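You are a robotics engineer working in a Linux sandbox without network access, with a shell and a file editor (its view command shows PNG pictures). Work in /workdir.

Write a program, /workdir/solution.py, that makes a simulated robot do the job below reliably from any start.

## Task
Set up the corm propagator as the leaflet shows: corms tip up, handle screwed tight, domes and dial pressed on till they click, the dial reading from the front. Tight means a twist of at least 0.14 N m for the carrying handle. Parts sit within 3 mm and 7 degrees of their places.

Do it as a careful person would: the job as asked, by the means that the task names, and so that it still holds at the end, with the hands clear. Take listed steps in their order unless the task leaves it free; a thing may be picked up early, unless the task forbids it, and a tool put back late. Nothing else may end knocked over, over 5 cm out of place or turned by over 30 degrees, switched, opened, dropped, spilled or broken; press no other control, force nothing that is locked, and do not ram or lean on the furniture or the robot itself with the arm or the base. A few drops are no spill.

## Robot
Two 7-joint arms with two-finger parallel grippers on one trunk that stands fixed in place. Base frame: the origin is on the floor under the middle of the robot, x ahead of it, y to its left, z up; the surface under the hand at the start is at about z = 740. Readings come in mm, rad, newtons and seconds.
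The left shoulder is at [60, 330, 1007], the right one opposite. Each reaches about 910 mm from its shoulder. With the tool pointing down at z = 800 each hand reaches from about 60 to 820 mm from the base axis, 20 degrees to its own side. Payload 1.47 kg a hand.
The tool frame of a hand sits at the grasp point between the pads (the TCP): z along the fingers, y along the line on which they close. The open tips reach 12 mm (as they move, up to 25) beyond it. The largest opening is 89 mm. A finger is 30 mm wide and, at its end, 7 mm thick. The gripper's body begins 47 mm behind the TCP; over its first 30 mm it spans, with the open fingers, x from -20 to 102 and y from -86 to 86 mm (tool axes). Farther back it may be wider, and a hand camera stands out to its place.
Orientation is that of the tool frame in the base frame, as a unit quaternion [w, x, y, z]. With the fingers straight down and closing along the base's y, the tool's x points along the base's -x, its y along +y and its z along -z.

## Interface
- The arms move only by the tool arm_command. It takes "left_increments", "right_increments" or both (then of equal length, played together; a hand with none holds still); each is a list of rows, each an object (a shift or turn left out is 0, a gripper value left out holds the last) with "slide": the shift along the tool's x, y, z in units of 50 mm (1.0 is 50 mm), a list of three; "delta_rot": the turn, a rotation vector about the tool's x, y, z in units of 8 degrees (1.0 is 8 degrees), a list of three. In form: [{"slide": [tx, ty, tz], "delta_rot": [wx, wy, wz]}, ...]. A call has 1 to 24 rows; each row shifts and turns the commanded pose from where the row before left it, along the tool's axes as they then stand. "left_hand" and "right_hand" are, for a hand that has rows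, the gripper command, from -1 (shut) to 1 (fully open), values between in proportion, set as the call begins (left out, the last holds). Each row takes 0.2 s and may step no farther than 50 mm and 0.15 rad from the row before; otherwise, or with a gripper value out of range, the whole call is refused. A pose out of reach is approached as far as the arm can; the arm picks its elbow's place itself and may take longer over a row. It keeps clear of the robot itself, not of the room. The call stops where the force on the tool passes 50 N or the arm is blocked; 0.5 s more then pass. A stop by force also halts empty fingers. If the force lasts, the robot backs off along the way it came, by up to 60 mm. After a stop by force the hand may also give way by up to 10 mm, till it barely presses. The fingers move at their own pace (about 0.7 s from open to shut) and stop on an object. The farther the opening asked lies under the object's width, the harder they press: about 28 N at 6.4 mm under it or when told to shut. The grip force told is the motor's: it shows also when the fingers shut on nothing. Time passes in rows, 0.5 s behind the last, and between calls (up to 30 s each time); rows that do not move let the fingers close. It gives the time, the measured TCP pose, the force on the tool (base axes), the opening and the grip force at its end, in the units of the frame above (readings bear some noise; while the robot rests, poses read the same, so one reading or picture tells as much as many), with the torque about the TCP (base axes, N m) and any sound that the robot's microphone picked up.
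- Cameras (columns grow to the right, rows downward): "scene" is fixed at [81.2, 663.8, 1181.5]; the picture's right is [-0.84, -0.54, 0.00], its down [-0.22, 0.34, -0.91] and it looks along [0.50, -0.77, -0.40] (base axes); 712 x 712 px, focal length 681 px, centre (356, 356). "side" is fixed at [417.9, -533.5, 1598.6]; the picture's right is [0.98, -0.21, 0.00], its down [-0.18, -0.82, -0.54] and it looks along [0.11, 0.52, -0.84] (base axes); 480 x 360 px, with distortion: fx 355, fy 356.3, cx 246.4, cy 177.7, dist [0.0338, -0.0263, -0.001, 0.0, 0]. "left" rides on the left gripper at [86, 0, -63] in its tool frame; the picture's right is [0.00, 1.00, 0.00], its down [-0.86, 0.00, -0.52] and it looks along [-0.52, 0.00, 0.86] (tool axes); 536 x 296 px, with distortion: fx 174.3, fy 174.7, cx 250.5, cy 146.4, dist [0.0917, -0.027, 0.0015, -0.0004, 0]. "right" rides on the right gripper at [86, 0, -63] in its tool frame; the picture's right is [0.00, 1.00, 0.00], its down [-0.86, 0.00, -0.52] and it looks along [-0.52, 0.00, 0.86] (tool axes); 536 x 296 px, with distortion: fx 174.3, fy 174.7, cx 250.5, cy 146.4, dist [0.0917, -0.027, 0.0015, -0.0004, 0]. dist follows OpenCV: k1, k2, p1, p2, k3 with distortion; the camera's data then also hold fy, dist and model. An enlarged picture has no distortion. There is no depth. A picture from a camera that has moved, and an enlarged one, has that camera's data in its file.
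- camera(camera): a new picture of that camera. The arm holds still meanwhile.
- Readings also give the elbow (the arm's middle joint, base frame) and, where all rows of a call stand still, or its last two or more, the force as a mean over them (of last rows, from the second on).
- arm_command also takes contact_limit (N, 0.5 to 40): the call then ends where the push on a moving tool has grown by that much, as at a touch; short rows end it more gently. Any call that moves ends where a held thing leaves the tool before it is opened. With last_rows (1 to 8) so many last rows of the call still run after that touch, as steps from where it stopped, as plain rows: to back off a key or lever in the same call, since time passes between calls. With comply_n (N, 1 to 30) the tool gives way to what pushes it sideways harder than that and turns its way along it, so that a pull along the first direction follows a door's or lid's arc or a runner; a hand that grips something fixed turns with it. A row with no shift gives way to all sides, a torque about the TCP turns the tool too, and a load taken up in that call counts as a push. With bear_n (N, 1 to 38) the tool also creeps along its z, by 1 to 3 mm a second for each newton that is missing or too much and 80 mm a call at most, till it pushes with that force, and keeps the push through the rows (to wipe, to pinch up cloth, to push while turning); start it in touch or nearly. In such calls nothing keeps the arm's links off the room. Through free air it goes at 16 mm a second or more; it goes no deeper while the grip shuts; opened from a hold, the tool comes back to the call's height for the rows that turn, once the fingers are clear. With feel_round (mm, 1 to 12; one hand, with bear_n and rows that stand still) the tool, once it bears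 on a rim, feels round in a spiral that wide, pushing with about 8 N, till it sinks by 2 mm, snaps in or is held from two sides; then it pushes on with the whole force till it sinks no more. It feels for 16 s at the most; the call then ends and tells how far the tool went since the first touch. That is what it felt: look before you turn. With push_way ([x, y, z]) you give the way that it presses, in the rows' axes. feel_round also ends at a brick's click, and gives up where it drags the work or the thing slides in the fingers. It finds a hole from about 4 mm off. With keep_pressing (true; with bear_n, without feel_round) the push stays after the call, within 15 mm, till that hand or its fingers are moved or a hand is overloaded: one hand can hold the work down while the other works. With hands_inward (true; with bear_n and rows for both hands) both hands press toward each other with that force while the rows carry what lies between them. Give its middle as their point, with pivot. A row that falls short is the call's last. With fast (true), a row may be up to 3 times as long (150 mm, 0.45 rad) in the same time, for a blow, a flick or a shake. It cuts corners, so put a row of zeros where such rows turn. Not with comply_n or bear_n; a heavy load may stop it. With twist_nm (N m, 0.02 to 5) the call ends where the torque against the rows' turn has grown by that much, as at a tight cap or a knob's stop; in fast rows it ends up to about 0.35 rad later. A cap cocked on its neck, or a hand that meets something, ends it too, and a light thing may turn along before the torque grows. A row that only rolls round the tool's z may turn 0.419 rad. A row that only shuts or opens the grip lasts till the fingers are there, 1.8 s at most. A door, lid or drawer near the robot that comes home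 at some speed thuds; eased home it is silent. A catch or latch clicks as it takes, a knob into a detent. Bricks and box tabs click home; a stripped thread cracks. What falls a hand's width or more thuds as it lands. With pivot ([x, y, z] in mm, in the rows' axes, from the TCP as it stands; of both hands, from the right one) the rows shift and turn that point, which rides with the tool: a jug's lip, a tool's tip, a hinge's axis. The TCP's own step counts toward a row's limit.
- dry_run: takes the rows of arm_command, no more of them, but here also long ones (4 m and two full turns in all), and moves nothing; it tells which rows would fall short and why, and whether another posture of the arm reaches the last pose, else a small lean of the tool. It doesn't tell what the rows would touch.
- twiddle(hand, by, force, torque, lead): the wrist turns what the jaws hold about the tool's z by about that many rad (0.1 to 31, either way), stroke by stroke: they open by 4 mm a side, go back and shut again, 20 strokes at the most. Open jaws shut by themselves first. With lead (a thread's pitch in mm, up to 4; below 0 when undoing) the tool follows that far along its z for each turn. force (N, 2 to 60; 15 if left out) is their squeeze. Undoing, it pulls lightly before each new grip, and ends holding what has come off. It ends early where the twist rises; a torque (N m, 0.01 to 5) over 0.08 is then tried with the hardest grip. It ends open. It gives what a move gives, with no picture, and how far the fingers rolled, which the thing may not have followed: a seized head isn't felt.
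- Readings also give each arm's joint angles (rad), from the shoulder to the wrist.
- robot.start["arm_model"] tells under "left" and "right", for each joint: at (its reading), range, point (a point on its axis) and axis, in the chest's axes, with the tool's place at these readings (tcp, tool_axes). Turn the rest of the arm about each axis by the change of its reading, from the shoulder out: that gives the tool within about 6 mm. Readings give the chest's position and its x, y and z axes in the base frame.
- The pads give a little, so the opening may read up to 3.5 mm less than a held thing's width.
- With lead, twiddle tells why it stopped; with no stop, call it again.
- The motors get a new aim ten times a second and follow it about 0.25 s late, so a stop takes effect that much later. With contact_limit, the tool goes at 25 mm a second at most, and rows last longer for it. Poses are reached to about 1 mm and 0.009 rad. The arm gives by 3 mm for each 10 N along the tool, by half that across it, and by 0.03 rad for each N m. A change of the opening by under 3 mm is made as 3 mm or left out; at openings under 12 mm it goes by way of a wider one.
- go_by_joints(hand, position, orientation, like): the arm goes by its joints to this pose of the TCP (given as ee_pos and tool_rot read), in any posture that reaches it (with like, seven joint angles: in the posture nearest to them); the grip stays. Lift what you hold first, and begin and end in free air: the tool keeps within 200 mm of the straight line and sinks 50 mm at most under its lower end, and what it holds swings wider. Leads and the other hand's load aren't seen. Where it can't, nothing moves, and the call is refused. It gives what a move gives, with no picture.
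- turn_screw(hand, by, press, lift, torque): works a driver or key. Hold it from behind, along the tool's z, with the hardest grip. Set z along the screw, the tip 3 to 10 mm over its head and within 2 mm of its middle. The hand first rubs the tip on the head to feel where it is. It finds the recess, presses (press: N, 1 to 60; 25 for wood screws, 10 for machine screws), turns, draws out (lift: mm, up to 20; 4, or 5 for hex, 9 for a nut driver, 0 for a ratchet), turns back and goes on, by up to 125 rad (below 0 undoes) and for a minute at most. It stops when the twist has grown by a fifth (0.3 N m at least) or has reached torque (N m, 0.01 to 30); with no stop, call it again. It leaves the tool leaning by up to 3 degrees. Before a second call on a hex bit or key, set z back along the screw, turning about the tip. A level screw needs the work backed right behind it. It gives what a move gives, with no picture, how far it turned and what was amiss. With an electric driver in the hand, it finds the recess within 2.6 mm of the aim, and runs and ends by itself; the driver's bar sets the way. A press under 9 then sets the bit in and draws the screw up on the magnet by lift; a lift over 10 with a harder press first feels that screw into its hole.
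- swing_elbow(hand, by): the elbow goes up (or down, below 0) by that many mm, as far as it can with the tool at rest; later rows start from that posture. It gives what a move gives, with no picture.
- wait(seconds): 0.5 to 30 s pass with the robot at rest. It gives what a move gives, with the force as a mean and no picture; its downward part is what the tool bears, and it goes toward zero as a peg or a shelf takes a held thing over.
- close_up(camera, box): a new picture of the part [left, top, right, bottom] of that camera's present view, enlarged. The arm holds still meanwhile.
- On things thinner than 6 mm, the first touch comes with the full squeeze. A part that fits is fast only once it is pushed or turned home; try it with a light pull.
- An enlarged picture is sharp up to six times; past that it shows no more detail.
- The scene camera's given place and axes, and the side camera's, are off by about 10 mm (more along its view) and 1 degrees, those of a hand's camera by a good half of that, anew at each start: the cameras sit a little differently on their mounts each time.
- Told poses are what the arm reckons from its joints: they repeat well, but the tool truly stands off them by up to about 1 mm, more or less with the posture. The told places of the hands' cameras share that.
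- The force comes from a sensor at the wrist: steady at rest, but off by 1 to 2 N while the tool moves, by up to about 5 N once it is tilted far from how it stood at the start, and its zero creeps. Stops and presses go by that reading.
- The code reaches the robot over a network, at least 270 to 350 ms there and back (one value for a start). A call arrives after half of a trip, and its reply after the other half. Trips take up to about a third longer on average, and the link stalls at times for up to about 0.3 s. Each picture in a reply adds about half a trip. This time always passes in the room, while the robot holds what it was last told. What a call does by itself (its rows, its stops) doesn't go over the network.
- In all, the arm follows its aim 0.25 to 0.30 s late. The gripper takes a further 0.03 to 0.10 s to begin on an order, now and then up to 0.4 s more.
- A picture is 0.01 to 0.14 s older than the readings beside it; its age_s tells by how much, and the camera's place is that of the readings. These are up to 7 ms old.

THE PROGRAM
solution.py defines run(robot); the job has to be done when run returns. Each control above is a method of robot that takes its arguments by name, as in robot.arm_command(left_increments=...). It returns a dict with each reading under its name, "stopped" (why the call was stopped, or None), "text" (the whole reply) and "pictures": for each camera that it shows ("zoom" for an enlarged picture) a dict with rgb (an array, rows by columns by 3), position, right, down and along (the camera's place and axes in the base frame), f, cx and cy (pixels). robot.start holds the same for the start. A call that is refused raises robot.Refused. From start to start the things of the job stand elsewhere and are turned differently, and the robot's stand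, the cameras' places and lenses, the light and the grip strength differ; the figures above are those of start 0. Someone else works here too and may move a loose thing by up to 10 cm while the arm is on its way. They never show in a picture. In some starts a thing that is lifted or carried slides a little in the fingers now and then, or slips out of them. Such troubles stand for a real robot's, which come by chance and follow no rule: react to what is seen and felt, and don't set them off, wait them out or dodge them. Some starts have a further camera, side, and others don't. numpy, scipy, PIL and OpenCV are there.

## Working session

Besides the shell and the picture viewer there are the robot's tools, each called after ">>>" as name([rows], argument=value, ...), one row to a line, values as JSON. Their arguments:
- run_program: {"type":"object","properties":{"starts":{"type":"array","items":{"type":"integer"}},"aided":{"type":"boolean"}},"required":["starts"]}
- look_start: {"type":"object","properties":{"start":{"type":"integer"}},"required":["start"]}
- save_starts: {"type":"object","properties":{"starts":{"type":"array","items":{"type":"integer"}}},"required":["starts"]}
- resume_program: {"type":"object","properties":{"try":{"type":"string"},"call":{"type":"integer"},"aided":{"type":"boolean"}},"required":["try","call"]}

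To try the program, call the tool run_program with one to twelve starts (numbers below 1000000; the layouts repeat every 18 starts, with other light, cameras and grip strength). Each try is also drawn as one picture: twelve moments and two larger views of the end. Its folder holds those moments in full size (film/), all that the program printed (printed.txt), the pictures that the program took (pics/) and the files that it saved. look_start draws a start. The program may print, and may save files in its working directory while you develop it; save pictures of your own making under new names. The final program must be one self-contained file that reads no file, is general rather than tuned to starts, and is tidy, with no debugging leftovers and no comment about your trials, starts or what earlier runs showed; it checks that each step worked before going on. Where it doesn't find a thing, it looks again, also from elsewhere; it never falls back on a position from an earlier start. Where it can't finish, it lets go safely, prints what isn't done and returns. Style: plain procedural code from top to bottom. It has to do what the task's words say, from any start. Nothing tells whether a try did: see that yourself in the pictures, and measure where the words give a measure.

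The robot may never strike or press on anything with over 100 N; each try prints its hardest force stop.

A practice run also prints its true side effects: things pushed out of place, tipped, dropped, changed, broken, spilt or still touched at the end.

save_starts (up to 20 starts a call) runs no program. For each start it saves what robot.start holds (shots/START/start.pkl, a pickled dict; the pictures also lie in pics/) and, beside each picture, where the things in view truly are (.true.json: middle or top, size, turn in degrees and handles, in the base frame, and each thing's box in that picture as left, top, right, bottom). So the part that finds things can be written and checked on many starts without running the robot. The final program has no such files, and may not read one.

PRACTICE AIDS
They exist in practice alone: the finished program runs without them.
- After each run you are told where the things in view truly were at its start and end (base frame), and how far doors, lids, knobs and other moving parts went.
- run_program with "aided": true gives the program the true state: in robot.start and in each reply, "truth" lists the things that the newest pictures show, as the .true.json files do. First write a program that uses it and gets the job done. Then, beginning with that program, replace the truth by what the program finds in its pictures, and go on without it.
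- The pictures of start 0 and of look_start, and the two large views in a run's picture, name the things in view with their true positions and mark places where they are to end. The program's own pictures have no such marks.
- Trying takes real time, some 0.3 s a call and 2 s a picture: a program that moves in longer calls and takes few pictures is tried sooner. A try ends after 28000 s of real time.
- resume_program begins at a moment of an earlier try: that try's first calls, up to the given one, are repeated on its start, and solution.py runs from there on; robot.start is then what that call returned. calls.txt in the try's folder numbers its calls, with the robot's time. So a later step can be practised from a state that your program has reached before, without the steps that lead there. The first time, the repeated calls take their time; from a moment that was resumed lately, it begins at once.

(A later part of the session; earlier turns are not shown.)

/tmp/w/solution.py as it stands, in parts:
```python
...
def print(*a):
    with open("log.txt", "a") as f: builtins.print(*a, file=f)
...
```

View /workdir/v/d131.png

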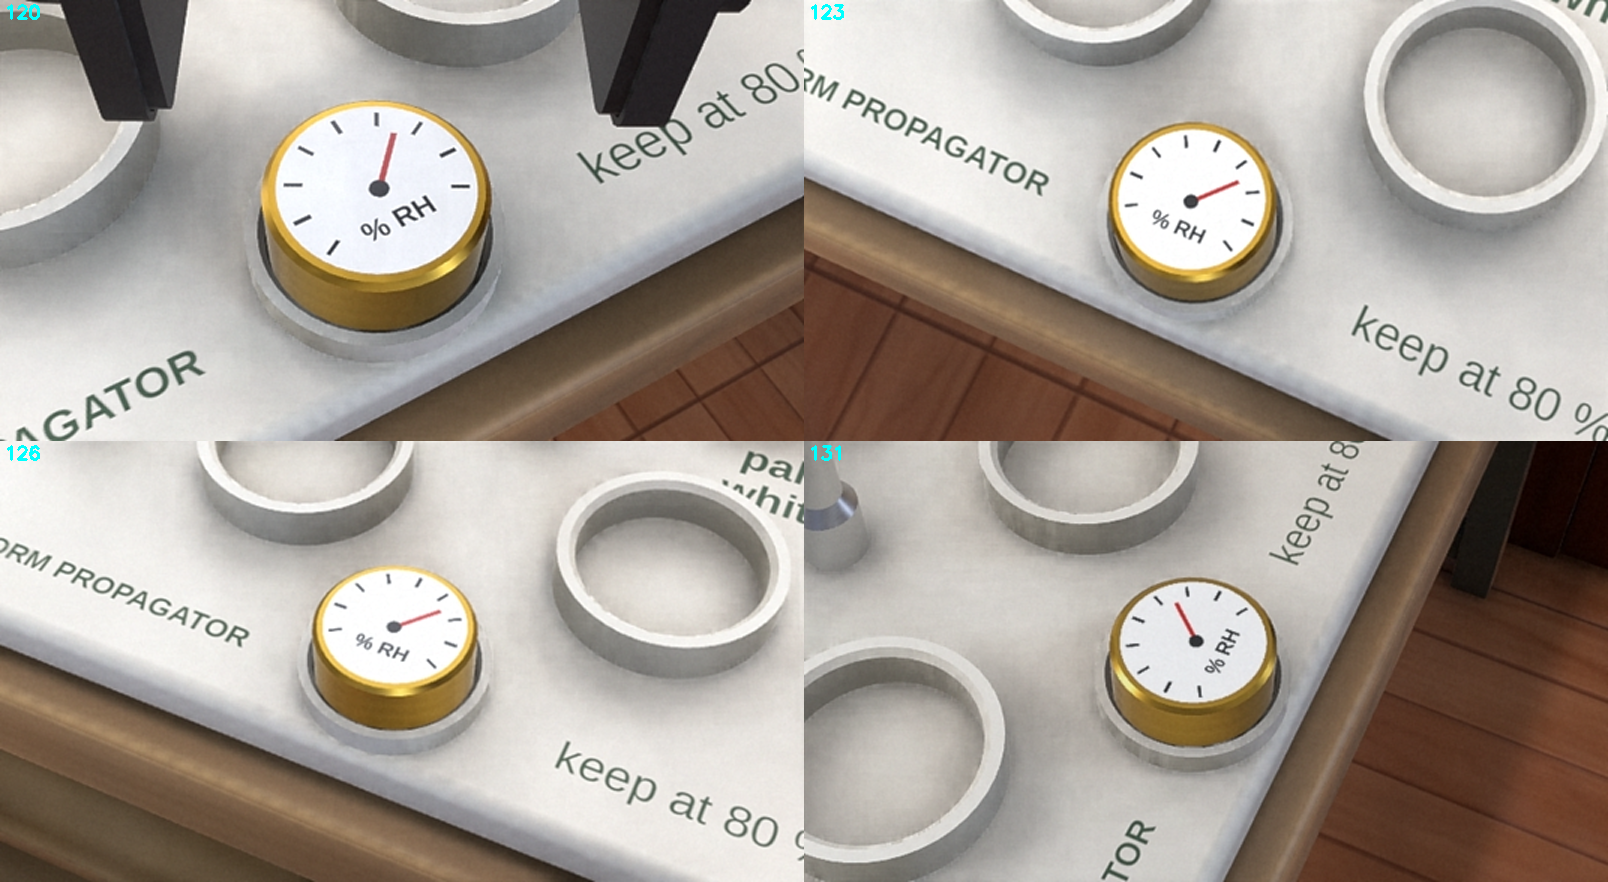

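View /workdir/v/s2.png

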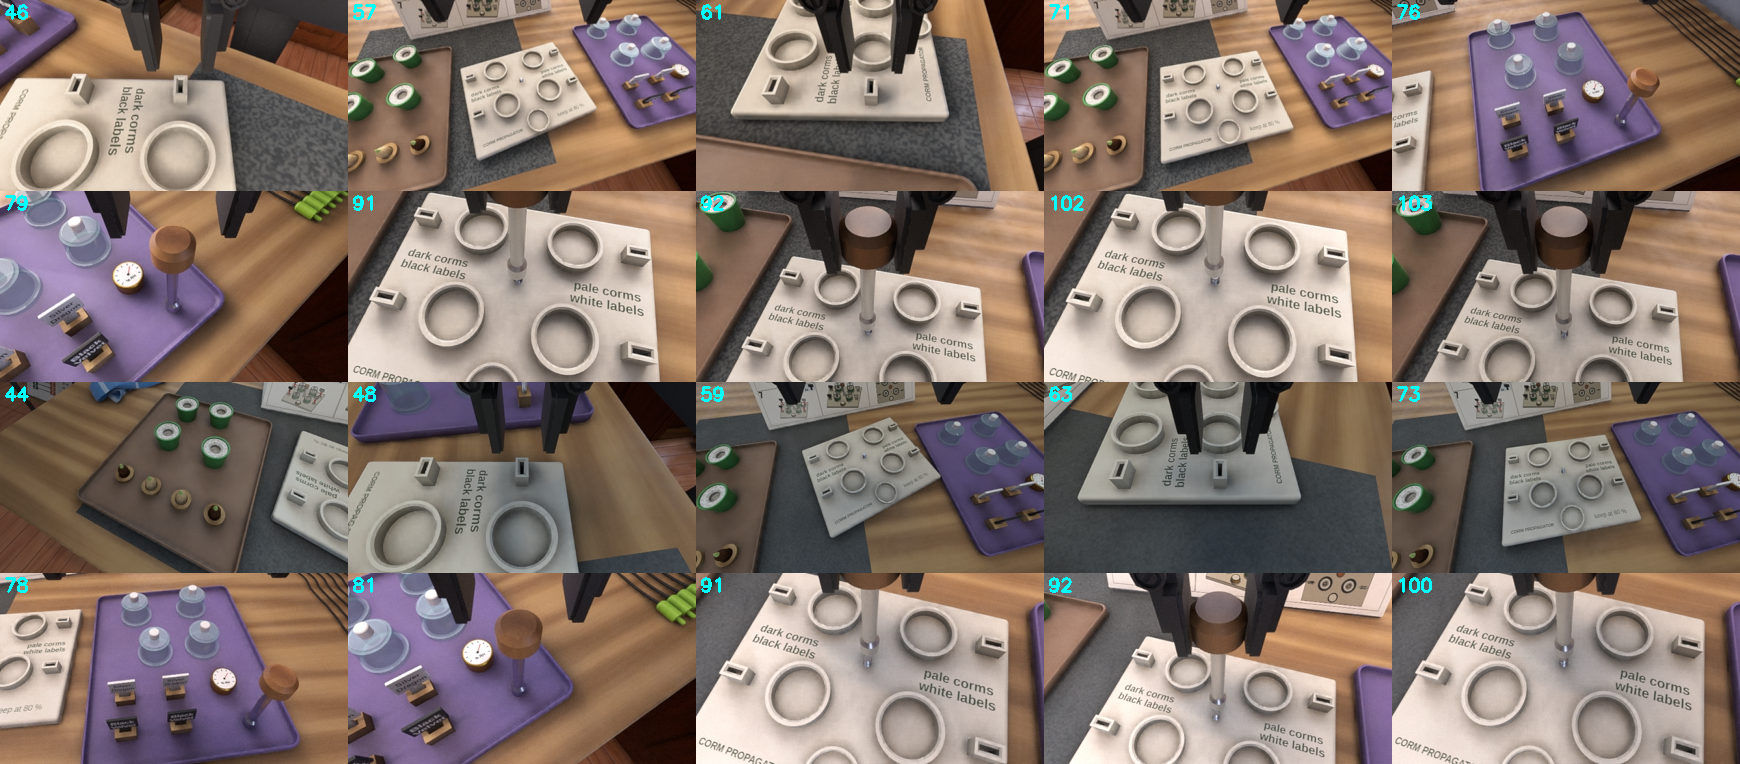

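```bash
cd /workdir && for d in runs/077_start*; do cmp solution.py $d/solution.py || echo differs $d; done; echo compared; grep -nE "open\(|truth|pickle|np\.load|imread|imwrite|\.save\(" solution.py; grep -nE "^(import|from) " solution.py; python3 -c "import ast;ast.parse(open('solution.py').read());print('parses')"
```

```text
compared
6:from itertools import product
8:import cv2
9:import numpy as np
10:from scipy import ndimage
11:from scipy.spatial.transform import Rotation as Rot
parses
```

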